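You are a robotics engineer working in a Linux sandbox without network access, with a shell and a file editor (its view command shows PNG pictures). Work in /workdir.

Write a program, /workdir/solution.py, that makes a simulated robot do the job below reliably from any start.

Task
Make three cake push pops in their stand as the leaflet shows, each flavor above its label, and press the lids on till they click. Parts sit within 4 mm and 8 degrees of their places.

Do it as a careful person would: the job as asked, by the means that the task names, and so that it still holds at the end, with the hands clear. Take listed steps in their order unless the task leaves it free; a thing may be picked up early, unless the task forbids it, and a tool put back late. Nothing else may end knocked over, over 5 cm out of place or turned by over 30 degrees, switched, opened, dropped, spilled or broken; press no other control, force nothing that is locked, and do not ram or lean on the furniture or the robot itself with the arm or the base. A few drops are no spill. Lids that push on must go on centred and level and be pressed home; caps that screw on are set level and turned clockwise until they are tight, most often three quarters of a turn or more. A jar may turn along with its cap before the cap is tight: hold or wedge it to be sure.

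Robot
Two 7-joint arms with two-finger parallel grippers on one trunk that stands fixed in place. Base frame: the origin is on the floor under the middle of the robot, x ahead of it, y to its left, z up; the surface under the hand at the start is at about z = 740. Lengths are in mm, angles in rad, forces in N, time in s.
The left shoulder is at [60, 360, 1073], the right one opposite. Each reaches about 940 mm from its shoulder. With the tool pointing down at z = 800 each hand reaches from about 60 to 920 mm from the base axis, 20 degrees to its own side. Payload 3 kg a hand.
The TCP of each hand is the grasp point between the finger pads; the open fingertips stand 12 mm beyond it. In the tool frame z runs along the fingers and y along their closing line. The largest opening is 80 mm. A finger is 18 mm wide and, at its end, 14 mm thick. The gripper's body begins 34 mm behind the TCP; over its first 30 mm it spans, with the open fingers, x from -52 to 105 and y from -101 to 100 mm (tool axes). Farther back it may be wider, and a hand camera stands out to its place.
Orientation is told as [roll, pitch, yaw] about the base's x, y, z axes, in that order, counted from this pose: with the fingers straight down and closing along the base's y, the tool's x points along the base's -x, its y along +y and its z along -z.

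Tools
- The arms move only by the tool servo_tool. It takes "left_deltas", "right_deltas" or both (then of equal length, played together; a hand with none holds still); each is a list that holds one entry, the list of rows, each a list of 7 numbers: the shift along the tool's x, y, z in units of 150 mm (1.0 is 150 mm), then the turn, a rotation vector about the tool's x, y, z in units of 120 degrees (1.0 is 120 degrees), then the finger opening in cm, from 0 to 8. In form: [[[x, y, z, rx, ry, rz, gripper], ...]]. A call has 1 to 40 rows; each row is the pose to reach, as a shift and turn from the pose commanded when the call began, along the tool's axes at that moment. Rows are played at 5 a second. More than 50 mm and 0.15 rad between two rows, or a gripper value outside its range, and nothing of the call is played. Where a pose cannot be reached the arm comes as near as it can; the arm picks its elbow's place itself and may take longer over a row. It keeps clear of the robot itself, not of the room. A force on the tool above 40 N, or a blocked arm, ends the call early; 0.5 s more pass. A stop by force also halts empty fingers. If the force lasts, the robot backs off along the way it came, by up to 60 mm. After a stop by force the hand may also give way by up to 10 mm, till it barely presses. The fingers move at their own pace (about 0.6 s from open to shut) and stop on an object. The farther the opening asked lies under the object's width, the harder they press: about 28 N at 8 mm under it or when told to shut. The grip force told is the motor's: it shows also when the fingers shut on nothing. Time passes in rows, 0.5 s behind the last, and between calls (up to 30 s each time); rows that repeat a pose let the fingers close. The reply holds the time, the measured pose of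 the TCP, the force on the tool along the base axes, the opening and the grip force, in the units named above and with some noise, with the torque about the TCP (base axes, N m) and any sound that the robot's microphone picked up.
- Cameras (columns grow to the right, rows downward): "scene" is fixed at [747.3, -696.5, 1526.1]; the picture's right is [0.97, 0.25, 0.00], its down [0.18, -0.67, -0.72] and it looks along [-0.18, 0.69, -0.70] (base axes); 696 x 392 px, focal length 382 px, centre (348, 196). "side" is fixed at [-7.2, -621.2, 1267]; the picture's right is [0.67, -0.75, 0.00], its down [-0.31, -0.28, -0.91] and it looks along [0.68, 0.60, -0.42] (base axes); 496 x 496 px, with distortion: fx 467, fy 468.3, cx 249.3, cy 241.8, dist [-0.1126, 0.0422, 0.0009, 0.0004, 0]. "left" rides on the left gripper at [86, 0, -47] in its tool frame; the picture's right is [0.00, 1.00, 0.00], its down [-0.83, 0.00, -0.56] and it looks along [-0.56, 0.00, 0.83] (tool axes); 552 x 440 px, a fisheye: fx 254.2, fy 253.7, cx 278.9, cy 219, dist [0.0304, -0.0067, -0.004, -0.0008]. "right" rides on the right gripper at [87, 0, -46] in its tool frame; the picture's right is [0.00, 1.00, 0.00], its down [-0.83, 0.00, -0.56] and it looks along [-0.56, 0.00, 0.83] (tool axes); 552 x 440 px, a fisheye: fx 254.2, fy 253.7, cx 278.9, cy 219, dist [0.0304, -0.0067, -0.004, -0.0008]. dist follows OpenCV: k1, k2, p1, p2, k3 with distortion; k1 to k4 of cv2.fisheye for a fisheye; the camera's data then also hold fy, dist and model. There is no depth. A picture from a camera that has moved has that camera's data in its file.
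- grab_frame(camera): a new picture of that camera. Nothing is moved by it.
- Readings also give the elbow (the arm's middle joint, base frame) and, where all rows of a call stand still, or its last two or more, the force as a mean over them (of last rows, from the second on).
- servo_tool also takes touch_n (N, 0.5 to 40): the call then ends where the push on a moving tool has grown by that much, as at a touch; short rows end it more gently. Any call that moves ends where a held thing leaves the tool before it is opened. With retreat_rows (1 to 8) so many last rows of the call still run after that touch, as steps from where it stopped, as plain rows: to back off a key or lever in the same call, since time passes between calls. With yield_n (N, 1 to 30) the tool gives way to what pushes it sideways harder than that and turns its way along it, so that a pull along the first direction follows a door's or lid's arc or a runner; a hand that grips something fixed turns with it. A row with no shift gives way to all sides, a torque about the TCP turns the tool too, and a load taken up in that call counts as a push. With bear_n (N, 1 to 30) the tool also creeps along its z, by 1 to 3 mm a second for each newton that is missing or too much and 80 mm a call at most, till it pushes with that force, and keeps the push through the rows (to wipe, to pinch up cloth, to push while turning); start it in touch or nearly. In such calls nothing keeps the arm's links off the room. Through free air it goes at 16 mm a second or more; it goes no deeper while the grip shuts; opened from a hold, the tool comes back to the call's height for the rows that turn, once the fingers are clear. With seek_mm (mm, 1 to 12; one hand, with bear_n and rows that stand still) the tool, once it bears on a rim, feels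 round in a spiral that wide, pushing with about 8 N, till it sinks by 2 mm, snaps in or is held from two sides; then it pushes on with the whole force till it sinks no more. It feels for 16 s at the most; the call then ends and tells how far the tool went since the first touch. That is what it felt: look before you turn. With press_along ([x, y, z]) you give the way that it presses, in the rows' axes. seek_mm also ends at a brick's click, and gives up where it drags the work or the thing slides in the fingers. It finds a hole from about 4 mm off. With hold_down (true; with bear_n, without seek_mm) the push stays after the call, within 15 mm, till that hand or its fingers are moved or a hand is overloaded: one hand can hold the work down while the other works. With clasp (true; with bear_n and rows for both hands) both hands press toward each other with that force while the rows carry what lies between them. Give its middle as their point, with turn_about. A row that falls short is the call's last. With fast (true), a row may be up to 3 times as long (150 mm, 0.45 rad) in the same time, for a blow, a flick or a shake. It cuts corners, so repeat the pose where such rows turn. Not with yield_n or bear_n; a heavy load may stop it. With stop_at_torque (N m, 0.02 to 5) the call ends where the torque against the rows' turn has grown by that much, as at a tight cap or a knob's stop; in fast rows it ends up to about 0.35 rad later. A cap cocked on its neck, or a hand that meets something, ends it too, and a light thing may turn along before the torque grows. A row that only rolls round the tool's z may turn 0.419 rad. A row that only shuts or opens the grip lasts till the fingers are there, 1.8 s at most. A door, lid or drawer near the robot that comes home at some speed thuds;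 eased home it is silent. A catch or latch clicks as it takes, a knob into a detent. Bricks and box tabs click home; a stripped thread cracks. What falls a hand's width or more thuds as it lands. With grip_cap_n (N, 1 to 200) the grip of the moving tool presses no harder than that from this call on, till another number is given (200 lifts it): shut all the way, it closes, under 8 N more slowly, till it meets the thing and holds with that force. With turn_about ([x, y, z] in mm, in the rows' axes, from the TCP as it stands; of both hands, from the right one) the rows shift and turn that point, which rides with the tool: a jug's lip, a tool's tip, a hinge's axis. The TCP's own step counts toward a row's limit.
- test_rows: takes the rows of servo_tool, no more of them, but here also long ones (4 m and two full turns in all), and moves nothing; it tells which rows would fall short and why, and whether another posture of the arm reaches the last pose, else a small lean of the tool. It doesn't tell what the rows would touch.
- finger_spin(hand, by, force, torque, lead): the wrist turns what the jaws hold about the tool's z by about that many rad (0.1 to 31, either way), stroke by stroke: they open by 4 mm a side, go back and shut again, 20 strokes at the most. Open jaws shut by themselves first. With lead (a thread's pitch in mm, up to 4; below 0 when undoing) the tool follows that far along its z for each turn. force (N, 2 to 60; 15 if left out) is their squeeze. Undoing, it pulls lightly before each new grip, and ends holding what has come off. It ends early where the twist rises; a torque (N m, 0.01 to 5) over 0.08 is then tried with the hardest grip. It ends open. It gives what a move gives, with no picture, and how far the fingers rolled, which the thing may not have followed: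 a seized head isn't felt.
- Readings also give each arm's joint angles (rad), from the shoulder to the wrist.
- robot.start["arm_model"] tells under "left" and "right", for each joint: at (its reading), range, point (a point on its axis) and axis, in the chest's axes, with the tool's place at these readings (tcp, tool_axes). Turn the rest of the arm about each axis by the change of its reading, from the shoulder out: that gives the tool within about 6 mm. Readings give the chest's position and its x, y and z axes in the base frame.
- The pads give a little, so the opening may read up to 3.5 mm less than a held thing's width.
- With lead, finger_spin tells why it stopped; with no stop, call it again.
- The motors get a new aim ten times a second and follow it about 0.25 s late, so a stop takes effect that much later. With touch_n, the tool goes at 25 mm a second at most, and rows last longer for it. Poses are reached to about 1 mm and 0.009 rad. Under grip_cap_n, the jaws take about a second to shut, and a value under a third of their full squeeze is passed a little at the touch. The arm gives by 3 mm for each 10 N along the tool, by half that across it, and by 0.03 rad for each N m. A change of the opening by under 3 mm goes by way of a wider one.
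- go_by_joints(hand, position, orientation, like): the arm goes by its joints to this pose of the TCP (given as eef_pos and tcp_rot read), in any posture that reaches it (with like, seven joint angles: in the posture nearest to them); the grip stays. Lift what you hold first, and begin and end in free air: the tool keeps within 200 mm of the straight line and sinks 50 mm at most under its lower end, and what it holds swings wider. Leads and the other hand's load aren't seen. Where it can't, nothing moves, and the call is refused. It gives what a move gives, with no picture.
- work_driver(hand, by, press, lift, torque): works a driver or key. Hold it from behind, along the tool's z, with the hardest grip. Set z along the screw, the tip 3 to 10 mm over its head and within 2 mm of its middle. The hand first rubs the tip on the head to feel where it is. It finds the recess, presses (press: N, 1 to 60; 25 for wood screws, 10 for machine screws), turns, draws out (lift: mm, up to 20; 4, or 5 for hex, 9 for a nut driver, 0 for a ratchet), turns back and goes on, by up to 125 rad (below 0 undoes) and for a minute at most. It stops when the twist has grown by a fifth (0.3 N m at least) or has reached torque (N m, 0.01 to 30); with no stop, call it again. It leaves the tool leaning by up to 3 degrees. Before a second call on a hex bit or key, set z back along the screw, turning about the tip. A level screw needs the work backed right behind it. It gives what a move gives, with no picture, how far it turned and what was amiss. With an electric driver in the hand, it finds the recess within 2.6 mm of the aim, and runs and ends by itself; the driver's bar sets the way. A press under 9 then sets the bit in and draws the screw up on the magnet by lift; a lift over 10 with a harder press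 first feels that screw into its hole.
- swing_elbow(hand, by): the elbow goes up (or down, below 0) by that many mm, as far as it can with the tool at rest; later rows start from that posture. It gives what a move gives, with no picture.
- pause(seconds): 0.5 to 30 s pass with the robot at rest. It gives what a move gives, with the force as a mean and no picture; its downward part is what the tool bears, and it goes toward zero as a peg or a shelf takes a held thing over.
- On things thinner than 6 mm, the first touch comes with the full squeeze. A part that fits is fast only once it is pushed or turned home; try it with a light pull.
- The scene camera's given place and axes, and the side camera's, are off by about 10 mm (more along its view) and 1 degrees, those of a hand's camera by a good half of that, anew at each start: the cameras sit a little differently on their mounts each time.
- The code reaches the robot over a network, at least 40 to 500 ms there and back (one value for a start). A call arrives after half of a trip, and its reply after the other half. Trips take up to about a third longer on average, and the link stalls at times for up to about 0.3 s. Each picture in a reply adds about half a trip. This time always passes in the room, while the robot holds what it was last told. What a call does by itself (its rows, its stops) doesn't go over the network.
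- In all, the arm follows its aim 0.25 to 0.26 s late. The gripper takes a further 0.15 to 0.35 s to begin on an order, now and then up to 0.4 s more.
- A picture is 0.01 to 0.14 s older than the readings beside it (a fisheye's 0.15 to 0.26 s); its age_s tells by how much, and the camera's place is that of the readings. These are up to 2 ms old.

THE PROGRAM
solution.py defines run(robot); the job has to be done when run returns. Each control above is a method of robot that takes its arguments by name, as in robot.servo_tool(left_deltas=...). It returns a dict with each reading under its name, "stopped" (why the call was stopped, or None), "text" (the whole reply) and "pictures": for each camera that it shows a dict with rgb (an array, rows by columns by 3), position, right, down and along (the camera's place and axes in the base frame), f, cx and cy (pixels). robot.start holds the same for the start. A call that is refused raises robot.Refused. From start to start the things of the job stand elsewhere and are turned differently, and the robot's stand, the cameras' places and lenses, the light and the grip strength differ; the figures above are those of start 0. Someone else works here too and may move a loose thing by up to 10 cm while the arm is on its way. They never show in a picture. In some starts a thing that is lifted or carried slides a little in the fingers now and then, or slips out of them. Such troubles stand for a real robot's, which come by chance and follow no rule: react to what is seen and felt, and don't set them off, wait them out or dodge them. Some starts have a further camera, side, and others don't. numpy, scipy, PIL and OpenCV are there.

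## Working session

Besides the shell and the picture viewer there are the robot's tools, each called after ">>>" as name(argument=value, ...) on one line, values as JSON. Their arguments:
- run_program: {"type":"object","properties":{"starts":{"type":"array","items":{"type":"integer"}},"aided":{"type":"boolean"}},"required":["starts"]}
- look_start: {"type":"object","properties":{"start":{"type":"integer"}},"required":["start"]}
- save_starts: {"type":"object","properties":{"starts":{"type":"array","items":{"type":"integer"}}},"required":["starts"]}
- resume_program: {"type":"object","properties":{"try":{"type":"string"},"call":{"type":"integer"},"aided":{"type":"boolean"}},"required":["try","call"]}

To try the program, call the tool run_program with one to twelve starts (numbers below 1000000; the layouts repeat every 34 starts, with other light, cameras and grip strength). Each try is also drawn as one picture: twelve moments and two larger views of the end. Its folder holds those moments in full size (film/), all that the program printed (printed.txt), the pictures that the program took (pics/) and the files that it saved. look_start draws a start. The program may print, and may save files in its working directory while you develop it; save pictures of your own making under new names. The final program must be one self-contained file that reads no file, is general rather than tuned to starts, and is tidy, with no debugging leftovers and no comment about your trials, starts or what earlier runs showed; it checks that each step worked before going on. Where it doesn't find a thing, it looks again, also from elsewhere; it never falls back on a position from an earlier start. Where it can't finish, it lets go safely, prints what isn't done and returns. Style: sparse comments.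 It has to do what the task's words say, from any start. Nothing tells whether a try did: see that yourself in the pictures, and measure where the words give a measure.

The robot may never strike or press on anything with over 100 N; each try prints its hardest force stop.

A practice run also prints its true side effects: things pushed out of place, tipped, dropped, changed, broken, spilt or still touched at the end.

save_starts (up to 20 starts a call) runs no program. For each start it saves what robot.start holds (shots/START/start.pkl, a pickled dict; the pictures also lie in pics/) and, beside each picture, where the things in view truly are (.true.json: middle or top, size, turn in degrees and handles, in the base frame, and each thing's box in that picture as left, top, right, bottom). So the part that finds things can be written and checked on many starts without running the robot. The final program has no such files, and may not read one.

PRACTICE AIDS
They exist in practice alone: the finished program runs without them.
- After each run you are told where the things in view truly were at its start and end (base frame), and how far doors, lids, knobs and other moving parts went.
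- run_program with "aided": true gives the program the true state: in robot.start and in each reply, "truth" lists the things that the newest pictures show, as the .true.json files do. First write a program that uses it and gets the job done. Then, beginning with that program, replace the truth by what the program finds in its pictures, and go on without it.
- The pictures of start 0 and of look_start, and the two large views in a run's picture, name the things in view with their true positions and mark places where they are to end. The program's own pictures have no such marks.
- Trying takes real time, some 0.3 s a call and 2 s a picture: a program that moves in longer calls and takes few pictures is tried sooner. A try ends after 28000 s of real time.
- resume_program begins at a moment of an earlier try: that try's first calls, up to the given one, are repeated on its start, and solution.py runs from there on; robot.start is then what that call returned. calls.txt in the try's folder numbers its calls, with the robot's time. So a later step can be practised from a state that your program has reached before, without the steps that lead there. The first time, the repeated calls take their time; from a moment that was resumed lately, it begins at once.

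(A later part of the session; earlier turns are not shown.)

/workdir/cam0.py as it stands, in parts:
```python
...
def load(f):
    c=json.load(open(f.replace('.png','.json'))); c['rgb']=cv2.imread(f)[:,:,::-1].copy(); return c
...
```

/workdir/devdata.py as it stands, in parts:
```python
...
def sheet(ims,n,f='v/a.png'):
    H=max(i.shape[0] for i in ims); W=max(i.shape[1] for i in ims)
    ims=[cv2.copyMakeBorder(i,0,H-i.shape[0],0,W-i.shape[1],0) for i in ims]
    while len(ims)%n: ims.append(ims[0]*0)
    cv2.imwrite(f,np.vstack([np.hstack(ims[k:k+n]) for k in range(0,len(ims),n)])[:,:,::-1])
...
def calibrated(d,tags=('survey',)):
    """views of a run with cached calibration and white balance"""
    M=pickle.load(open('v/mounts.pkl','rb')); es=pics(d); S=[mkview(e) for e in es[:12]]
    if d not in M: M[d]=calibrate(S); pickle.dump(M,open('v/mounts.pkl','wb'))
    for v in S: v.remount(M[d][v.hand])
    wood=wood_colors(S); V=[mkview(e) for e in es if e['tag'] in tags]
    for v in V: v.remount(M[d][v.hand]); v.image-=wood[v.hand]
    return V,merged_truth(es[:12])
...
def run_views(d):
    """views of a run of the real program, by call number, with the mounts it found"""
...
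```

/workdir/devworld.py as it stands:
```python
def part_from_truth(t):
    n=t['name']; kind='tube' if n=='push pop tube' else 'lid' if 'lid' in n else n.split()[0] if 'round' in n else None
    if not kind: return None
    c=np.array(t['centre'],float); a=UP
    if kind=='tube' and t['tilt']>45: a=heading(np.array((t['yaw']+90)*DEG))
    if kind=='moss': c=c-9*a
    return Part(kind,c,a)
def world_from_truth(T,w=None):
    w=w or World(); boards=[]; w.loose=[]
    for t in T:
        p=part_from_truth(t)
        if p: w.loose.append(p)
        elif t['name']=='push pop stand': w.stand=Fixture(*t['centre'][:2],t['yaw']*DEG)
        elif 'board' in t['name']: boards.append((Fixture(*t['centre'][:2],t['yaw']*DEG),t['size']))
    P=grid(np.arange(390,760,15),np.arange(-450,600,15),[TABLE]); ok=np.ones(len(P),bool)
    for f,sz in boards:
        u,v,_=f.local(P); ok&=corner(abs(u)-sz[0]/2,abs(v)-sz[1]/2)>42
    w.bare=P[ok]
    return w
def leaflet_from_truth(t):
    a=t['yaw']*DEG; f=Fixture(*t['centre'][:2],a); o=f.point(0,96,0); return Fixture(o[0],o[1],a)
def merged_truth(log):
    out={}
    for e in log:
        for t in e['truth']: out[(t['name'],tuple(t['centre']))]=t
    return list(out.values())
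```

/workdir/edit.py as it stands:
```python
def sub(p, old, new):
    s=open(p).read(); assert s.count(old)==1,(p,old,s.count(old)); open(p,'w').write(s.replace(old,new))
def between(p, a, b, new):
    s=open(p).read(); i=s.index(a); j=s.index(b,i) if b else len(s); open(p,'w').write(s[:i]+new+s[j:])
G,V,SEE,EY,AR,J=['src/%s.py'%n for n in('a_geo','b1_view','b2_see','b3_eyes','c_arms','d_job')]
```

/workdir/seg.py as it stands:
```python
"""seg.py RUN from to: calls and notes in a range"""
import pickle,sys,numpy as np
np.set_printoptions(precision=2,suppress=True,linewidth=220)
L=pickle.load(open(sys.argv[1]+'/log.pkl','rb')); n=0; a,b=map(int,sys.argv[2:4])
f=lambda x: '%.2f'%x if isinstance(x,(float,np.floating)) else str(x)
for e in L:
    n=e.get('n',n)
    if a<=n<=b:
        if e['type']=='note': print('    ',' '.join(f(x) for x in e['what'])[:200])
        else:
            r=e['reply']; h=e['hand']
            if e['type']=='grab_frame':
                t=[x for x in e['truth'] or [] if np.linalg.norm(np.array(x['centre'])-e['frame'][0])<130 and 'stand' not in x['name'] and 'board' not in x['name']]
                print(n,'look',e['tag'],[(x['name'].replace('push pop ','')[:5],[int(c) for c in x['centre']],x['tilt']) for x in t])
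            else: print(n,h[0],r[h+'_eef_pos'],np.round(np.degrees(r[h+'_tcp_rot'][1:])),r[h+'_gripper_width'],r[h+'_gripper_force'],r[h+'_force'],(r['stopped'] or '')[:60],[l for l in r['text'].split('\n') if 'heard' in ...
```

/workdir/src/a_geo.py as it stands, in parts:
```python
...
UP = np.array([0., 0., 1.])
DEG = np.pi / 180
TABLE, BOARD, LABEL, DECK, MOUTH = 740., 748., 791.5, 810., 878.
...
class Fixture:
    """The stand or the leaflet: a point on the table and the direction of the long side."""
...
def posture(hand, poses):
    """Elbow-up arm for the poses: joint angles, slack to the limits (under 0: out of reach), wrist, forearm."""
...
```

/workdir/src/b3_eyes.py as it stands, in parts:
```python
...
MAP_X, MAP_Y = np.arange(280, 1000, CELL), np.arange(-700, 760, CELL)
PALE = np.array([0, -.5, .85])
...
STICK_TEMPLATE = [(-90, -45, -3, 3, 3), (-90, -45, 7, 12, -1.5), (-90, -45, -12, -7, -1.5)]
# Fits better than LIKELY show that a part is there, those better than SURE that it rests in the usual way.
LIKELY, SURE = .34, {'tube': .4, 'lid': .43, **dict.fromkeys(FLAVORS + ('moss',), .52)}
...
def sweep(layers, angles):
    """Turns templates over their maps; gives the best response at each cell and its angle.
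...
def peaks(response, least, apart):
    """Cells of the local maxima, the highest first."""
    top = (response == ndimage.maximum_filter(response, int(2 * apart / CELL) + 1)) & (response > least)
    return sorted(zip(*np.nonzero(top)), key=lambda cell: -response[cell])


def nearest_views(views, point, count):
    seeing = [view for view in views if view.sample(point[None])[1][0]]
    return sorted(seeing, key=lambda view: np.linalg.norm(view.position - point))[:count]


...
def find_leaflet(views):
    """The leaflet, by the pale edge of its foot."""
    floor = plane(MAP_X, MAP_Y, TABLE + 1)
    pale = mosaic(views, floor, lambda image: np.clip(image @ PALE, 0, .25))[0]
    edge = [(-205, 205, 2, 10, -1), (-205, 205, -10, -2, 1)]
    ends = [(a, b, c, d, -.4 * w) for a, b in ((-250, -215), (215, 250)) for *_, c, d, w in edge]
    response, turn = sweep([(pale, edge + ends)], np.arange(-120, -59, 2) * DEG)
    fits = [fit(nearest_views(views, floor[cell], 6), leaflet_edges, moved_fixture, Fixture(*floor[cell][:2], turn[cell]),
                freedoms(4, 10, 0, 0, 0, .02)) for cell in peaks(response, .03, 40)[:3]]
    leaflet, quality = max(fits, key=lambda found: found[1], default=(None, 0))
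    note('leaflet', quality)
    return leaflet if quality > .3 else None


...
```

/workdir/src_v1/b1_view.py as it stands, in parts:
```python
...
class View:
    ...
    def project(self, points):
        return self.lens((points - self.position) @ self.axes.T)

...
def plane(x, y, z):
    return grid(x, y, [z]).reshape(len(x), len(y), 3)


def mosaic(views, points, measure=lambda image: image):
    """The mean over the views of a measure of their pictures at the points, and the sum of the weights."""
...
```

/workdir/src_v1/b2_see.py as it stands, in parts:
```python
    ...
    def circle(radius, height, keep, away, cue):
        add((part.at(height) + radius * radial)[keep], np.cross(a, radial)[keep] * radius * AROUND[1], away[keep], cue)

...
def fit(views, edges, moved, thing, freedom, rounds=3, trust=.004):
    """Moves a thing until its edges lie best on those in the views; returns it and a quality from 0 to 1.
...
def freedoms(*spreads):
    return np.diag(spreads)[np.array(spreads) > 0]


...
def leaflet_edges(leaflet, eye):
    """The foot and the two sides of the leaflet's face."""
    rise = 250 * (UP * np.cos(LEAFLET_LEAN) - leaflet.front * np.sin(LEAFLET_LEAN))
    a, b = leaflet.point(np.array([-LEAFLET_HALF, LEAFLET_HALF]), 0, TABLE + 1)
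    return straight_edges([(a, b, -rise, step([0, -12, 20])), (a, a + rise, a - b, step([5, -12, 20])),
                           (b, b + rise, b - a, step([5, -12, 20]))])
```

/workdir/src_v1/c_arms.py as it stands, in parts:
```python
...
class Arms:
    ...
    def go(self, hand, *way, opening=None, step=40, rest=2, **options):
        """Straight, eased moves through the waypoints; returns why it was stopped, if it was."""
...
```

```bash
cd /workdir && export OMP_NUM_THREADS=1; python3 - <<'E'
exec(open('devdata.py').read())
get,L=run_views('runs/014_start22')
for e in L:
    if e['type']=='note': print(e['what'][0],e['what'][1:4])
ns=[e['n'] for e in L if 'pic' in e]; V=[get(n) for n in ns[:12]]
T=merged_truth([e for e in L if 'pic' in e]); print([(t['name'],t['centre'],t['yaw']) for t in T if 'leaf' in t['name'] or 'stand' in t['name']])
sheet([cv2.resize(v.rgb,None,fx=.7,fy=.7,interpolation=cv2.INTER_AREA) for v in V],4)
E
```

```text
calibrated [array([ 2.99, -4.8 , -6.1 ,  0.  , -0.01,  0.  ,  1.08,  0.36,  1.11,  0.  ,  0.  ,  0.  ]), 5745, np.float64(0.8341166231505657)]
stand [np.float32(0.42030746)]
leaflet [np.float64(0.22121894506921339)]
stand [np.float32(0.41834646)]
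leaflet [np.float64(0.24669370367983262)]
[('push pop stand', [675.0, 151.0, 775.0], -169.0), ('push pop leaflet', [926.0, 181.0, 873.0], -89.0)]
```

View /workdir/v/a.png

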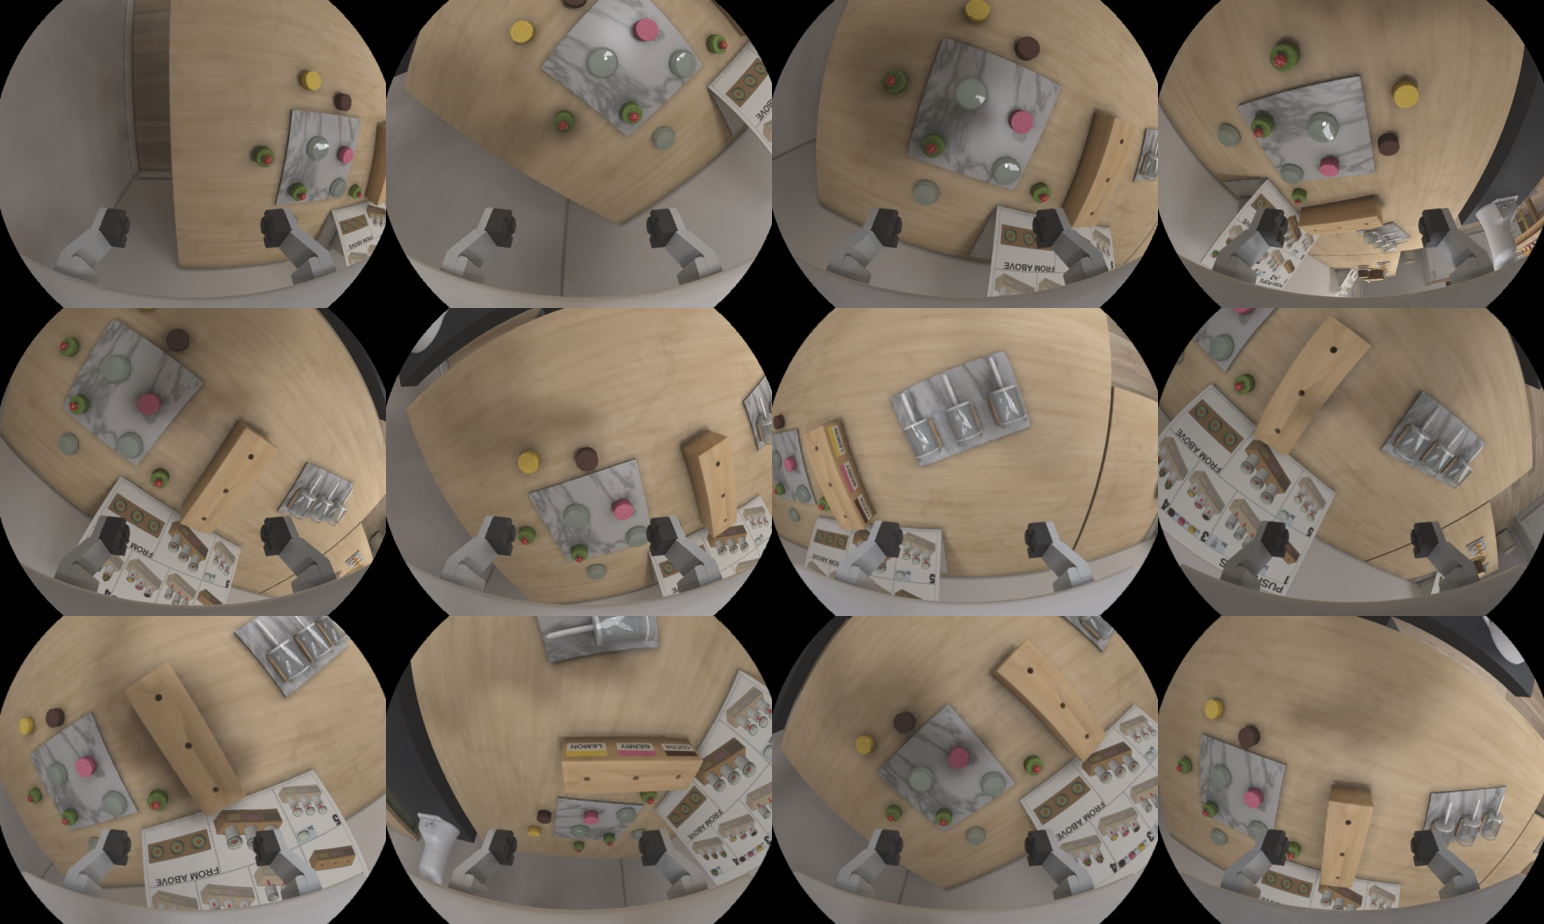

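```bash
cd /workdir && export OMP_NUM_THREADS=1; python3 ev.py runs/015_start27 runs/015_start25; cat > t_leaf.py <<'E'
exec(open('devdata.py').read())
get,L=run_views('runs/014_start22')
ns=[e['n'] for e in L if 'pic' in e]; views=[get(n) for n in ns[:12]]
T=merged_truth([e for e in L if 'pic' in e]); tl=leaflet_from_truth([t for t in T if 'leaf' in t['name']][0]); print(tl.centre,tl.angle/DEG)
floor = plane(MAP_X, MAP_Y, TABLE + 1)
pale = mosaic(views, floor, lambda image: np.clip(image @ PALE, 0, .25))[0]
edge = [(-205, 205, 2, 10, -1), (-205, 205, -10, -2, 1)]
ends = [(a, b, c, d, -.4 * w) for a, b in ((-250, -215), (215, 250)) for *_, c, d, w in edge]
response, turn = sweep([(pale, edge + ends)], np.arange(-120, -59, 2) * DEG)
ims=[np.repeat(np.clip(pale*1000,0,255).astype(np.uint8)[...,None],3,2)]
for cell in peaks(response, .03, 40)[:3]:
    f,q=fit(nearest_views(views, floor[cell], 6), leaflet_edges, moved_fixture, Fixture(*floor[cell][:2], turn[cell]),freedoms(4, 10, 0, 0, 0, .02))
    print(floor[cell],turn[cell]/DEG,response[cell],f.centre,f.angle/DEG,q)
f,q=fit(nearest_views(views, tl.centre+UP*TABLE, 6), leaflet_edges, moved_fixture, tl,freedoms(4, 10, 0, 0, 0, .02)); print(f.centre,f.angle/DEG,q)
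for v in nearest_views(views, tl.centre+UP*TABLE, 6)[:3]:
    im=v.rgb.copy()
    for p in v.project(leaflet_edges(f,v.position)[0]).round().astype(int): cv2.circle(im,tuple(map(int,p)),1,(255,0,0),-1)
    ims.append(im)
sheet(ims,2)
E
python3 t_leaf.py
```

```text
015_start27 |tu |tu |tu |le |be |co by joints#113 |mo by joints#134 |mo |mo |li short3#200 snap p894.0 |li snap p894.2 |li by joints#245 held(4mm,8deg,q0.45)#248 snap p894.3
015_start25 |tu |tu |tu |co |le |be by joints#115 |mo |mo |mo again(0.15,0.15)#172 tilt24 nt#172 |mo |li snap p894.2 |li SLIP#226@[566.1, 103.1, 863.4] slipped#226 s |li seated([-0  3  3],q0.52)#250 snap p894.0 |li snap p894.3 by joints#284
[830.01 179.32   0.  ] -89.0
[718. 166. 741.] -72.0 0.12943019 [717.67 163.     0.  ] -72.51447880599453 0.04927667537801082
[830.   0. 741.] -100.0 0.12334385 [829.17   3.77   0.  ] -99.80213071448136 0.10938998365275905
[462. 412. 741.] -68.0 0.117802754 [462.69 412.75   0.  ] -68.24456611850783 0.22121894506921339
[831.34 179.29   0.  ] -88.93482942519242 0.5672771350914465
```

View /workdir/v/a.png

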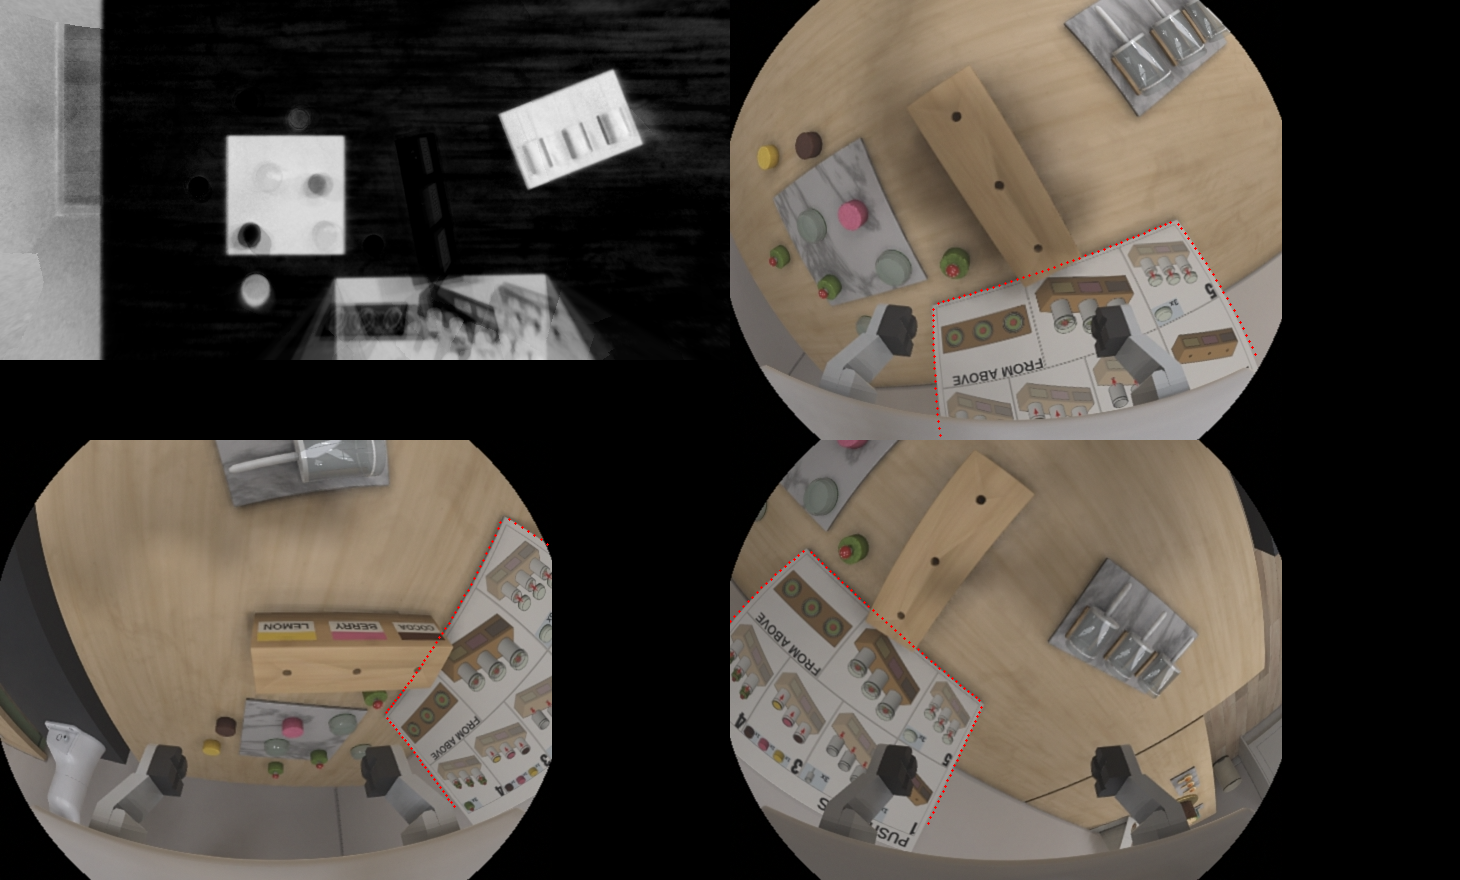

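```bash
cd /workdir && export OMP_NUM_THREADS=1; python3 - <<'E'
exec(open('edit.py').read())
sub(EY,"""    edge = [(-205, 205, 2, 10, -1), (-205, 205, -10, -2, 1)]
    ends = [(a, b, c, d, -.4 * w) for a, b in ((-250, -215), (215, 250)) for *_, c, d, w in edge]
    response, turn = sweep([(pale, edge + ends)], np.arange(-120, -59, 2) * DEG)
""","""    response, turn = sweep([(pale, FOOT_TEMPLATE)], np.arange(-130, -49, 2) * DEG)
""")
sub(EY,"peaks(response, .03, 40)[:3]]","peaks(response, .03, 40)[:8]]")
sub(EY,"# Fits better than","FOOT_TEMPLATE = [(-205, 205, 2, 10, -1), (-205, 205, -10, -2, 1), (-250, -215, -10, -2, -.25), (215, 250, -10, -2, -.25)]\n# Fits better than")
E
cat > t_leaf.py <<'E'
exec(open('devdata.py').read())
N=[]
def note(*a): N.append(a)
for d in sys.argv[1:]:
    try: get,L=run_views(d); ns=[e['n'] for e in L if 'pic' in e]; views=[get(n) for n in ns[:12]]; T=merged_truth([e for e in L if 'pic' in e][:12])
    except Exception: views,T=calibrated(d); views=views[:12]
    tl=leaflet_from_truth([t for t in T if 'leaf' in t['name']][0])
    floor = plane(MAP_X, MAP_Y, TABLE + 1)
    pale = mosaic(views, floor, lambda image: np.clip(image @ PALE, 0, .25))[0]
    response, turn = sweep([(pale, FOOT_TEMPLATE)], np.arange(-130, -49, 2) * DEG); P=peaks(response,.03,40)
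    rank=[i for i,c in enumerate(P) if np.linalg.norm((floor[c]-tl.centre)[:2])<30]
    f=find_leaflet(views); print(d[5:],rank,np.round([response[c] for c in P[:3]],2),f and np.round(f.centre-tl.centre,1)[:2],'%.2f'%N[-1][1],flush=True)
E
(python3 t_leaf.py runs/014_start22 runs/015* runs/013_start* > /tmp/p1.txt 2>&1 & python3 t_leaf.py runs/008_* runs/011_start{16,18,19,23,26,32} > /tmp/p2.txt 2>&1; wait); cat /tmp/p1.txt /tmp/p2.txt; python3 seg.py runs/015_start27 240 262; grep -c . runs/015_start27/calls.txt; python3 - <<'E'
import pickle
for e in pickle.load(open('runs/015_start27/log.pkl','rb')):
    if e['type']=='go_by_joints': print(e['n'],e['opts'],e['reply']['text'][:900])
E
```

```text
014_start22 [1] [0.11 0.11 0.11] [ 1.1 -0. ] 0.57
015_start25 [0] [0.14 0.12 0.09] [ 2.5 -1. ] 0.65
015_start27 [0] [0.16 0.11 0.11] [2.1 0.9] 0.69
013_start11 [0] [0.15 0.12 0.11] [2.  0.2] 0.68
013_start12 [0] [0.15 0.11 0.11] [ 1.9 -0.8] 0.69
013_start13 [0] [0.15 0.11 0.11] [2.5 0.1] 0.63
013_start14 [0] [0.15 0.11 0.1 ] [1.3 1.4] 0.67
013_start15 [0] [0.15 0.11 0.1 ] [ 1.5 -0.2] 0.67
013_start17 [0] [0.15 0.12 0.11] [ 1.7 -0.5] 0.68
013_start20 [0] [0.14 0.11 0.11] [ 1.9 -1.8] 0.67
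013_start21 [0] [0.16 0.11 0.1 ] [3.9 0.3] 0.66
013_start26 [0] [0.15 0.11 0.11] [2.2 0.2] 0.69
013_start6 [0] [0.14 0.12 0.11] [1.8 0.6] 0.71
013_start7 [0] [0.15 0.12 0.11] [ 2.9 -1.3] 0.69
013_start9 [0] [0.15 0.11 0.08] [2.  0.9] 0.68
008_start0 [0] [0.16 0.11 0.11] [1.1 0.8] 0.69
008_start1 [0] [0.15 0.11 0.11] [ 1. -1.] 0.70
008_start10 [0] [0.16 0.11 0.11] [ 2.3 -0.4] 0.67
008_start11 [0] [0.15 0.11 0.11] [2.4 0.2] 0.66
008_start2 [0] [0.16 0.12 0.11] [1.8 0.8] 0.69
008_start3 [0] [0.15 0.11 0.11] [1.4 0.4] 0.67
008_start4 [0] [0.15 0.1  0.1 ] [ 2.8 -0.3] 0.67
008_start5 [0] [0.15 0.11 0.11] [ 1.7 -1. ] 0.68
008_start6 [0] [0.14 0.12 0.11] [1.8 0.7] 0.71
008_start7 [0] [0.15 0.12 0.11] [ 3.2 -1.2] 0.69
008_start8 [0] [0.15 0.11 0.11] [ 2.2 -0. ] 0.69
008_start9 [0] [0.15 0.11 0.08] [2.  1.2] 0.68
011_start16 [0] [0.14 0.1  0.1 ] [ 1.9 -1. ] 0.64
011_start18 [0] [0.16 0.11 0.11] [ 2.6 -1.5] 0.65
011_start19 [0] [0.13 0.1  0.1 ] [0.9 1.1] 0.55
011_start23 [0] [0.15 0.11 0.11] [ 1.4 -1. ] 0.69
011_start26 [0] [0.15 0.11 0.11] [2.4 0.4] 0.69
011_start32 [0] [0.16 0.11 0.11] [ 2.5 -0.2] 0.70
240 l [629.3, 130.2, 802.2] [ 15. -37.] 70.7 0.1 [-1.1, -0.4, -0.4]  
241 look pick [('tube', [614, 235, 814], 0), ('lemon', [614, 236, 826], 0), ('moss ', [614, 234, 860], 0), ('lid', [631, 130, 752], 0)]
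     again lid [632.27 130.43 751.8 ] [632.27 130.43 751.8 ] [0. 0. 1.] 0.50 0.50
242 l [632.2, 129.3, 757.1] [ 15. -37.] 70.7 0.1 [0.3, -0.7, -0.3]  
243 l [632.2, 129.3, 757.2] [ 15. -37.] 56.3 11.5 [0.5, 0.9, -0.1]  
244 l [632.3, 129.9, 816.2] [ 15. -37.] 56.3 11.8 [0.0, -0.3, 0.7]  
245 l [443.3, 239.5, 919.7] [ 15. -40.] 56.3 11.3 [0.1, -0.3, 0.3]  
     by joints [2.43 1.31 0.3 ] 0.01
246 l [434.9, 241.7, 890.6] [ 15. -39.] 56.4 12.1 [-1.5, 0.4, 6.7] stopped (left hand): the force on the tool passed its limit  
247 l [445.3, 240.7, 913.8] [ 15. -40.] 56.4 12.4 [0.1, 0.3, 0.2]  
248 look align [('tube', [446, 241, 814], 0), ('cocoa', [445, 242, 826], 0), ('berry', [529, 238, 826], 0), ('moss ', [528, 238, 860], 0), ('moss ', [445, 241, 860], 0), ('lid', [444, 242, 910], 10), ('lid', [530, 238, 882], 0)]
     held lid [-0.81  0.    5.37] [ 0.26 -0.   -0.97] [1.5  1.48 2.75] [ 0.38 -0.05 -0.92] 0.45
     target [445.24 241.21 814.  ] [446.92 241.32 814.  ] 0.53
     error [ 0.76 -1.32 -5.64] -0.13
249 l [447.6, 238.4, 909.0] [ 23. -40.] 56.4 12.2 [0.0, -0.3, 0.0]  
250 look align [('tube', [446, 241, 814], 0), ('tube', [530, 238, 814], 0), ('cocoa', [445, 242, 826], 0), ('berry', [529, 238, 826], 0), ('moss ', [528, 238, 860], 0), ('moss ', [445, 241, 860], 0), ('lid', [446, 239, 905], 3), ('lid', [530, 238, 882], 0)]
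     held lid [1.5  1.48 2.75] [ 0.38 -0.05 -0.92] [1.43 1.11 3.39] [ 0.38 -0.05 -0.92] 0.53
     target [445.24 241.21 814.  ] [446.64 241.47 814.  ] 0.57
     error [ 0.    0.17 -0.41] -0.00
251 l [446.4, 237.5, 885.5] [ 23. -40.] 56.4 12.4 [-1.8, -0.7, -1.4] stopped in row 9 (left hand): the force on the tool changed  ['heard: snap']
     short lid 0.35
252 l [447.6, 237.7, 885.8] [ 23. -39.] 69.1 0.1 [0.5, 0.3, 0.1]  
253 l [447.0, 237.5, 951.3] [ 23. -39.] 69.1 0.0 [-0.2, -0.3, 0.7]  
254 look placed [('cocoa', [445, 241, 826], 0), ('moss ', [528, 238, 860], 0), ('moss ', [444, 240, 860], 0), ('lid', [445, 240, 882], 0), ('lid', [530, 238, 882], 0)]
     seated lid [0.27 0.42 1.79] [ 0.05 -0.03  1.  ] 0.52
255 l [441.8, 244.0, 951.5] [ 10. -37.] 45.3 0.1 [-0.3, -0.3, -0.5]  
256 l [441.7, 244.1, 944.1] [ 10. -37.] 21.0 0.1 [-0.8, -0.2, -0.3]  
257 l [442.0, 244.2, 907.3] [ 10. -37.] 0.2 31.6 [-2.4, -0.9, 5.3] stopped in row 11 (left hand): the force on the tool changed 
     pushed 894.27 [-2.4, -0.9, 5.3] 3
258 l [441.1, 244.6, 953.0] [ 10. -38.] 0.2 31.3 [-0.5, -0.1, 0.3]  
259 l [441.1, 244.6, 953.0] [ 10. -38.] 70.1 0.1 [0.7, -0.4, -0.7]  
260 look placed [('cocoa', [445, 242, 826], 0), ('moss ', [528, 238, 860], 0), ('moss ', [445, 240, 860], 0), ('lid', [445, 240, 882], 0), ('lid', [530, 238, 882], 0)]
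     seated lid [0.29 0.42 1.27] [ 0.04 -0.03  1.  ] 0.56
261 l [381.1, 480.7, 1080.2] [-0. 20.] 70.1 0.2 [0.0, 0.1, 0.6]  
262 l [381.2, 480.7, 1080.2] [-0. 20.] 70.1 0.1 [0.3, -0.6, 0.0]  
262
114 {'hand': 'right', 'position': [600.185768600192, -326.24976498575415, 1080.0], 'like': [0.035284437671162336, 0.12586365945614375, 0.0, 1.8465705544845057, 0.07670497578060502, 1.420411399870681, -2.8655881772538105], 'orientation': [0.0, -0.2617993877991494, 2.879793265790643]} time: 367.5
left_eef_pos: [379.8, 480.0, 1079.4]
left_tcp_rot: [0.0, 0.002, 0.345]
left_force: [0.6, -0.2, 1.4]
left_torque: [0.01, 0.01, -0.03]
left_gripper_width: 52.2
left_gripper_force: 0.1
left_joint angles: [-0.946, -0.763, 0.52, 2.649, 0.375, 1.211, -0.346]
left_elbow: [-4.0, 202.5, 1349.1]
right_eef_pos: [599.7, -326.7, 1079.7]
right_tcp_rot: [0.0, -0.26, 2.878]
right_force: [0.0, -0.2, -0.1]
right_torque: [0.03, 0.0, 0.02]
right_gripper_width: 56.2
right_gripper_force: 0.0
right_joint angles: [0.089, 0.122, -0.058, 1.852, 0.084, 1.417, -2.869]
right_elbow: [177.9, -353.1, 1376.8]
chest position: [-0.0, -0.1, 1072.9]
chest axes: [[1.0, 0.0, 0.0], [0.0, 1.0, 0.0], [0.0, 0.0, 1.0]]
135 {'hand': 'left', 'position': [647.4574433798911, -110.7137883297957, 1080.0], 'like': [0.641262973623346, 0.7617401764933577, -0.0, 0.9127800919047815, 0.12999672950294397, 1.4866925210214845, 1.4144529354790505], 'orientation': [0.0, 0.1308996938995747, 0.7853981633974483]} time: 433.1
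left_eef_pos: [647.8, -110.7, 1080.2]
left_tcp_rot: [-0.005, 0.133, 0.787]
left_force: [0.2, 0.1, 0.2]
left_torque: [-0.01, -0.01, 0.0]
left_gripper_width: 56.1
left_gripper_force: 0.1
left_joint angles: [0.611, 0.757, 0.056, 0.922, 0.094, 1.477, 1.429]
left_elbow: [285.2, 196.1, 1247.7]
right_eef_pos: [381.0, -479.9, 1080.2]
right_tcp_rot: [0.0, 0.002, -0.348]
right_force: [0.2, 0.9, -0.1]
right_torque: [0.01, -0.01, -0.06]
right_gripper_width: 51.6
right_gripper_force: 0.2
right_joint angles: [-0.173, -0.668, -0.166, 2.662, -0.113, 1.147, 0.089]
right_elbow: [-71.8, -350.6, 1370.5]
chest position: [-0.0, -0.1, 1072.9]
chest axes: [[1.0, 0.0, 0.0], [0.0, 1.0, 0.0], [0.0, 0.0, 1.0]]
246 {'hand': 'left', 'position': [445.7252140944762, 240.80807384301696, 920.0], 'like': [0.3317979938202178, -0.04843881913971648, 0.0, 2.522751516267515, -0.11676477094689627, 0.9191737911147922, -0.2788662422422572], 'orientation': [0.0, 0.265003159613586, -0.6932818617228622]} time: 735.6
left_eef_pos: [434.9, 241.7, 890.6]
left_tcp_rot: [0.042, 0.265, -0.683]
left_force: [-1.5, 0.4, 6.7]
left_torque: [0.11, -0.14, 0.04]
left_gripper_width: 56.4
left_gripper_force: 12.1
left_joint angles: [-1.349, 0.079, 1.684, 2.574, -0.278, 0.836, -0.131]
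left_elbow: [142.6, 357.6, 1390.5]
right_eef_pos: [377.7, -479.0, 1082.5]
right_tcp_rot: [-0.002, 0.003, -0.353]
right_force: [0.6, 0.7, -0.5]
right_torque: [-0.06, 0.01, 0.0]
right_gripper_width: 70.2
right_gripper_force: 0.1
right_joint angles: [0.187, -0.757, -0.482, 2.651, -0.347, 1.213, 0.305]
right_elbow: [-96.0, -430.3, 1352.2]
chest position: [-0.2, 0.0, 1072.9]
chest axes: [[1.0, 0.0, 0.0002], [0.0, 1.0, -0.0001], [-0.0002, 0.0001, 1.0]]
stops so far: 1, the hardest at 47 N
stopped (left hand): the force on the tool passed its limit at 47 N (the readings are from after the stop); the commanded pose is now the measu
```

```bash
cd /workdir && export OMP_NUM_THREADS=1; python3 - <<'E'
exec(open('devdata.py').read())
for d in sorted(glob.glob('runs/01[235]_*')):
    L=pickle.load(open(d+'/log.pkl','rb')); seen=0
    for i,e in enumerate(L):
        if e['type']=='note' and e['what'][0]=='by joints':
            seen+=1
            if seen>3: break
            p=L[i-1]; h=p['hand']; r=p['reply']; g=L[i+1]
            ok=g['type']=='go_by_joints'
            print(d[5:],p['n'],h,np.round(r[h+'_eef_pos']),np.round(np.degrees(r[h+'_tcp_rot'][1:])),'miss',np.round(np.linalg.norm(e['what'][1])),round(e['what'][2],2),'q',np.array(r[h+'_joint angles']),'want',np.array(g['opts']['like']) if ok else 'refused', [l[-70:] for l in r['text'].split('\n') if 'reach' in l])
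E
```

```text
012_start1 280 right [460. -54. 960.] [  -3. -158.] miss 1.0 0.01 q [-0.77  0.36  1.45  2.29 -0.45  0.9  -2.56] want [ 0.65  0.05  0.    2.31  0.02  0.83 -2.9 ] []
013_start12 188 right [ 506. -229.  957.] [15. 45.] miss 2.0 0.0 q [-1.06  0.21  1.41  2.29 -0.36  1.09 -0.2 ] want [ 0.32  0.03 -0.    2.3  -0.13  1.05 -0.38] []
013_start14 79 left [ 390.   45. 1090.] [ 15. -45.] miss 1.0 0.0 q [-0.69 -0.57  1.26  2.1   0.45  1.52 -0.43] want [ 0.77 -0.13  0.    2.12 -0.01  1.41 -0.02] []
013_start15 45 left [747. 551. 946.] [-1. -5.] miss 10.0 0.01 q [-0.05  0.64 -0.28  1.49  0.2   1.03 -0.46] want [-0.28  0.66  0.    1.43 -0.    1.05 -0.36] []
013_start15 162 right [ 379. -481. 1079.] [ -0. -20.] miss 1.0 0.0 q [ 2.08  0.81 -2.53  2.65  0.46  1.24 -0.42] want [-0.36 -0.66  0.    2.66  0.    1.14 -0.01] []
013_start15 223 right [ 584. -310.  958.] [-15. 172.] miss 1.0 0.0 q [-1.15  0.85  1.43  2.01 -0.74  1.38 -2.39] want [ 0.08  0.21  0.    2.06  0.06  1.13 -2.96] []
013_start21 183 left [ 480. -105. 1080.] [  7. -45.] miss 2.0 0.01 q [-1.38 -0.64  1.92  1.57  0.58  1.49 -0.31] want [ 0.83  0.32 -0.    1.59  0.01  1.36  0.04] []
013_start26 345 right [726. 172. 951.] [-14.  45.] miss 2.0 0.25 q [ 0.6   1.25  0.26  0.46 -0.23  1.2  -0.08] want refused ['can: row 2 (row 2: the arm is stretched; short by 1.0 mm and 0.07 rad)']
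013_start26 351 right [ 715.  162. 1002.] [-14.  45.] miss 49.0 0.24 q [ 0.63  1.01  0.1   0.75 -0.06  1.15 -0.1 ] want refused []
013_start26 357 right [ 710.  159. 1013.] [-12.  45.] miss 62.0 0.21 q [ 0.65  1.    0.04  0.72 -0.01  1.21 -0.12] want refused []
013_start6 118 left [ 544. -172. 1080.] [ 7. -0.] miss 1.0 0.0 q [-1.81 -0.84  2.19  1.05  0.73  1.64  0.54] want [ 0.81  0.65 -0.    1.08  0.09  1.5   0.8 ] []
013_start7 83 right [ 669. -274.  878.] [  53. -130.] miss 1.0 0.0 q [-1.1   1.06  1.01  2.23 -0.87 -0.09 -3.66] want [0.06 0.41 0.   2.14 1.78 0.62 0.75] []
013_start7 88 right [ 555. -288.  878.] [  -0. -159.] miss 127.0 2.91 q [ 1.56  1.66 -1.62  2.28  1.6   1.67  2.07] want [0.15 0.54 0.   1.8  0.   0.93 0.02] ['nt 7 at its end (1 is at the shoulder); short by 1.0 mm and 0.122 rad)']
013_start7 93 right [ 668. -274.  878.] [  53. -130.] miss 1.0 0.01 q [-1.12  1.09  1.03  2.23 -0.9  -0.06 -3.66] want [0.06 0.41 0.   2.14 1.76 0.63 0.75] []
013_start9 327 left [ 377.  480. 1079.] [-0. 20.] miss 3.0 0.0 q [-2.5   1.03  2.32  2.62 -0.69  1.41  0.61] want [-0.36 -0.66 -0.    2.66  0.    1.14 -0.01] []
015_start25 115 left [ 587. -214. 1079.] [ -8. -83.] miss 1.0 0.01 q [-1.93 -0.89  2.33  0.92  0.7   1.43 -0.85] want [ 0.81  0.76 -0.    0.94  0.08  1.33 -0.64] []
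015_start25 284 right [ 704.  146. 1059.] [  10. -150.] miss 705.0 2.28 q [ 0.52  1.07  0.5   0.52 -0.48  1.44 -2.9 ] want [-0.36 -0.66  0.    2.66  0.    1.14 -0.01] ['an: row 1 (row 1: the arm is stretched; short by 8.0 mm and 0.035 rad)']
015_start27 113 right [ 600. -327. 1080.] [-15. 165.] miss 1.0 0.01 q [ 1.96 -1.01 -1.44  1.79 -0.79  1.72 -2.22] want [ 0.04  0.13  0.    1.85  0.08  1.42 -2.87] []
015_start27 134 left [ 647. -111. 1080.] [ 7. 45.] miss 0.0 0.0 q [-2.04 -0.98  2.1   0.86  0.92  1.66  1.18] want [ 0.64  0.76 -0.    0.91  0.13  1.49  1.41] []
015_start27 245 left [443. 240. 920.] [ 15. -40.] miss 3.0 0.01 q [-1.41  0.27  1.74  2.51 -0.42  0.99 -0.04] want [ 0.33 -0.05  0.    2.52 -0.12  0.92 -0.28] []
```

```bash
cd /workdir && export OMP_NUM_THREADS=1; python3 seg.py runs/015_start25 274 286; python3 - <<'E'
import pickle,glob,collections
L=pickle.load(open('runs/015_start25/log.pkl','rb'))
for e in L:
    if e.get('n') in(283,284): print(e['n'],e['reply']['text'][-700:],'\n')
for d in sorted(glob.glob('runs/01[235]_*')):
    for e in pickle.load(open(d+'/log.pkl','rb')):
        if e['type']=='servo_tool':
            for l in e['reply']['text'].split('\n'):
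                if 'reach' in l and 'start26' not in d and '013_start7' not in d: print(d[5:],e['n'],e['reply'][e['hand']+'_eef_pos'],l[60:260])
E
```

```text
274 r [701.5, 147.8, 885.9] [   8. -147.] 69.4 0.1 [0.7, 0.7, 0.2]  
275 r [702.1, 147.3, 951.4] [   8. -147.] 69.4 0.1 [-0.2, -0.1, 0.0]  
276 look placed [('berry', [700, 148, 826], 0), ('moss ', [730, 227, 860], 0), ('moss ', [702, 147, 860], 0), ('moss ', [671, 67, 860], 0), ('lid', [701, 148, 882], 0), ('lid', [672, 67, 882], 0), ('lid', [729, 226, 882], 0)]
     seated lid [0.23 2.04 1.11] [-0.03 -0.03  1.  ] 0.55
277 r [702.2, 149.8, 951.1] [  10. -150.] 34.3 0.1 [0.1, -0.4, -0.2]  
278 r [701.7, 149.8, 943.8] [  10. -150.] 0.0 20.6 [-0.2, -0.7, 0.8]  
279 r [702.1, 150.8, 907.3] [  10. -150.] 0.0 20.2 [0.6, -0.5, 0.8] stopped in row 12 (right hand): the force on the tool change 
     pushed 894.27 [0.6, -0.5, 0.8] 3
280 r [704.3, 147.8, 952.8] [  10. -150.] 0.0 20.6 [0.2, -0.2, 0.4]  
281 r [704.3, 147.8, 952.8] [  10. -150.] 69.5 0.0 [-0.5, 0.0, -0.3]  
282 look placed [('berry', [700, 148, 826], 0), ('moss ', [730, 227, 860], 0), ('moss ', [702, 147, 860], 0), ('moss ', [671, 67, 860], 0), ('lid', [701, 147, 882], 0), ('lid', [672, 67, 882], 0), ('lid', [729, 226, 882], 0)]
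     seated lid [0.83 1.97 1.81] [-0.04 -0.03  1.  ] 0.55
283 r [703.2, 147.4, 1059.7] [  10. -150.] 69.5 0.0 [0.3, -0.1, -0.7]  
284 r [704.0, 145.8, 1059.0] [  10. -150.] 69.5 0.0 [-0.4, -1.2, -1.1]  
     by joints [-324.  -625.8   21. ] 2.28
285 r [379.6, -480.5, 1079.9] [  0. -20.] 69.5 0.1 [-0.3, 0.2, -0.2]  
286 r [380.7, -479.3, 1079.8] [  0. -20.] 69.5 0.1 [0.1, -0.6, 0.1]  
283 ft_joint angles: [-0.272, -0.663, -0.077, 2.665, -0.058, 1.136, 0.035]
left_elbow: [-64.5, 331.2, 1373.8]
right_eef_pos: [703.2, 147.4, 1059.7]
right_tcp_rot: [0.004, 0.174, -2.615]
right_force: [0.3, -0.1, -0.7]
right_torque: [0.04, -0.01, -0.02]
right_gripper_width: 69.5
right_gripper_force: 0.0
right_joint angles: [0.492, 1.114, 0.677, 0.48, -0.648, 1.471, -2.88]
right_elbow: [310.3, -165.9, 1156.5]
right hand out of reach, approached as far as the arm can: row 6 (row 6: the arm is stretched; short by 9.0 mm and 0.0 rad)
right joints allow a turn about the tool's z of: [5.061, -0.698]
chest position: [0.0, 0.1, 1073.0]
chest axes: [[1.0, 0.0, -0.0001], [0.0, 1.0, 0.0], [0.0001, 0.0, 1.0]] 

284 .1
left_joint angles: [-0.272, -0.663, -0.077, 2.665, -0.058, 1.136, 0.035]
left_elbow: [-66.2, 331.5, 1374.8]
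right_eef_pos: [704.0, 145.8, 1059.0]
right_tcp_rot: [0.004, 0.172, -2.622]
right_force: [-0.4, -1.2, -1.1]
right_torque: [-0.02, 0.0, 0.01]
right_gripper_width: 69.5
right_gripper_force: 0.0
right_joint angles: [0.522, 1.07, 0.501, 0.522, -0.48, 1.436, -2.896]
right_elbow: [311.8, -171.2, 1160.8]
right hand out of reach, approached as far as the arm can: row 1 (row 1: the arm is stretched; short by 8.0 mm and 0.035 rad)
right joints allow a turn about the tool's z of: [5.061, -0.698]
chest position: [-0.1, 0.1, 1073.0]
chest axes: [[1.0, 0.0, 0.0], [0.0, 1.0, 0.0], [0.0, 0.0, 1.0]] 

013_start15 27 [738.4, 383.0, 999.4] w 13 (row 13: the arm is stretched; short by 9.0 mm and 0.017 rad)
013_start15 314 [617.7, 244.2, 951.3] ow 5 (row 5: the arm is stretched; short by 0.0 mm and 0.07 rad)
013_start15 315 [617.6, 243.3, 951.1] ow 2 (row 2: the arm is stretched; short by 5.0 mm and 0.052 rad)
013_start15 320 [613.4, 238.2, 1005.1] ow 3 (row 3: the arm is stretched; short by 12.0 mm and 0.0 rad)
015_start25 283 [703.2, 147.4, 1059.7] ow 6 (row 6: the arm is stretched; short by 9.0 mm and 0.0 rad)
015_start25 284 [704.0, 145.8, 1059.0] ow 1 (row 1: the arm is stretched; short by 8.0 mm and 0.035 rad)
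```

```bash
cd /workdir && export OMP_NUM_THREADS=1; python3 - <<'E'
exec(open('devdata.py').read())
for d in sorted(glob.glob('runs/01[235]_*')):
    L=pickle.load(open(d+'/log.pkl','rb')); out=[]
    for e in L:
        if e['type']=='grab_frame' and e['tag'] in('pick','align','relay') :
            h=e['hand']; pos,ax=e['frame']; pose=np.r_[pos,np.arctan2(ax[2,0],-ax[2,2]),np.arctan2(-ax[0,1],ax[1,1])]
        elif e['type']=='servo_tool':
            h=e['hand']; r=e['reply']; ax=Rotation.from_euler('xyz',r[h+'_tcp_rot']).as_matrix()*[-1,1,-1]
            pose=np.r_[r[h+'_eef_pos'],np.arctan2(ax[2,0],-ax[2,2]),np.arctan2(-ax[0,1],ax[1,1])]
            if pose[2]<930:
                q=posture(h,pose[None])[0][0]; dq=abs(np.array(r[h+'_joint angles'])-q); out.append(dq[4:])
    if out: out=np.array(out); print(d[5:],'median',np.median(out,0),'p90',np.percentile(out,90,axis=0),'max',out.max(0))
E
```

```text
012_start1 median [0.27 0.02 0.14] p90 [0.42 0.06 0.25] max [0.56 0.14 0.33]
012_start26 median [0.25 0.01 0.13] p90 [0.91 0.24 0.3 ] max [1.   0.28 0.46]
013_start11 median [0.13 0.01 0.07] p90 [0.35 0.08 0.19] max [0.65 0.28 0.32]
013_start12 median [0.1  0.01 0.07] p90 [0.54 0.11 0.34] max [0.71 0.22 0.39]
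013_start14 median [0.08 0.01 0.04] p90 [0.34 0.08 0.16] max [0.75 0.18 0.33]
013_start15 median [0.35 0.04 0.2 ] p90 [0.58 0.14 0.3 ] max [1.25 0.22 0.66]
013_start21 median [0.18 0.01 0.09] p90 [0.54 0.09 0.3 ] max [0.66 0.33 0.46]
013_start26 median [0.29 0.02 0.15] p90 [0.77 0.21 0.29] max [1.   0.29 0.45]
013_start6 median [0.12 0.01 0.06] p90 [0.45 0.1  0.23] max [0.67 0.21 0.46]
013_start7 median [0.03 0.   0.02] p90 [2.04 1.05 5.43] max [2.71 1.18 5.44]
013_start9 median [0.42 0.06 0.23] p90 [0.6  0.14 0.3 ] max [0.72 0.26 0.42]
015_start25 median [0.13 0.01 0.08] p90 [0.63 0.1  0.29] max [0.89 0.39 0.57]
015_start27 median [0.17 0.02 0.09] p90 [0.63 0.11 0.36] max [0.73 0.19 0.49]
```

```bash
cd /workdir && export OMP_NUM_THREADS=1; python3 - <<'E'
import pickle,glob,collections,numpy as np
C=collections.Counter(); where=collections.Counter()
for d in sorted(glob.glob('runs/01[01235]_*')):
    L=pickle.load(open(d+'/log.pkl','rb')); snapped=[]
    for e in L:
        if 'reply' in e and 'snap' in e['reply']['text']:
            where[e['type']]+=1; snapped.append(np.array(e['reply'][e['hand']+'_eef_pos'][:2]))
        if e.get('type')=='grab_frame' and e.get('truth'):
            for t in e['truth']:
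                if 'lid' in t['name'] and 878<t['centre'][2]<888:
                    C[(any(np.linalg.norm(s-t['centre'][:2])<15 for s in snapped),t['centre'][2],t['tilt'])]+=1
print(sorted(C.items()),where)
E
tail -100 runs/014_start25/calls.txt | awk '{printf "%s%s ",substr($4,1,1),($4=="grab_frame"?$1:"")}'; ls runs/014_start25/pics | grep png | tail -24 | tr '\n' ' '; ls runs/014_start25/film
```

```text
[((False, 883.0, 0), 42), ((False, 883.0, 1), 1), ((False, 883.0, 4), 1), ((False, 884.0, 5), 1), ((False, 884.0, 6), 1), ((False, 886.0, 12), 1), ((True, 882.0, 0), 744), ((True, 882.0, 1), 1)] Counter({'servo_tool': 63})
s s s g199 s s g202 s g204 s s s s s g210 s g212 s s s g216 s s s s g221 s g223 s s s s s g229 s g231 s s s g235 s s s s s g241 s s s s g246 s g248 s s s s s g254 s g256 s s s s g261 s s s s s g267 s s g270 s g272 s s s s s s g279 s g281 s s s g285 s s s s s g291 s s g s 238_right.png 241_right.png 243_right.png 250_right.png 252_right.png 256_right.png 262_left.png 264_left.png 271_left.png 273_left.png 277_left.png 283_left.png 289_right.png 291_right.png 297_right.png 299_right.png 305_right.png 311_right.png 314_right.png 316_right.png 324_right.png 326_right.png 330_right.png 336_right.png 00_0s.png
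01_30s.png
02_61s.png
03_125s.png
04_166s.png
05_218s.png
06_277s.png
07_349s.png
08_437s.png
09_576s.png
10_714s.png
11_885s.png
```

```bash
cd /workdir && cat > diag.py <<'E'
def run(robot):
    arms=Arms(robot)
    def show(tag):
        r=robot.grab_frame(camera='right'); print(tag,[(t['centre'],t['tilt']) for t in r['truth'] if 'lid' in t['name'] or 'tube' in t['name']])
    print(robot.start['text'][-400:]); show('before')
    h='right'; p=arms.goal[h].copy()
    arms.go(h,opening=0,rest=8)
    for f in (10,25):
        arms.go(h,np.r_[p[:2],895,p[3:]],step=5,touch_n=f); print(f,arms.read[h+'_eef_pos'],arms.read[h+'_force'],arms.read['stopped'],[l for l in arms.read['text'].split('\n') if 'heard' in l])
        arms.go(h,p,opening=0); 
    arms.go(h,opening=70,rest=8); show('after')
E
cat src/a_geo.py src/c_arms.py diag.py > solution.py
```

```text
(no output)
```

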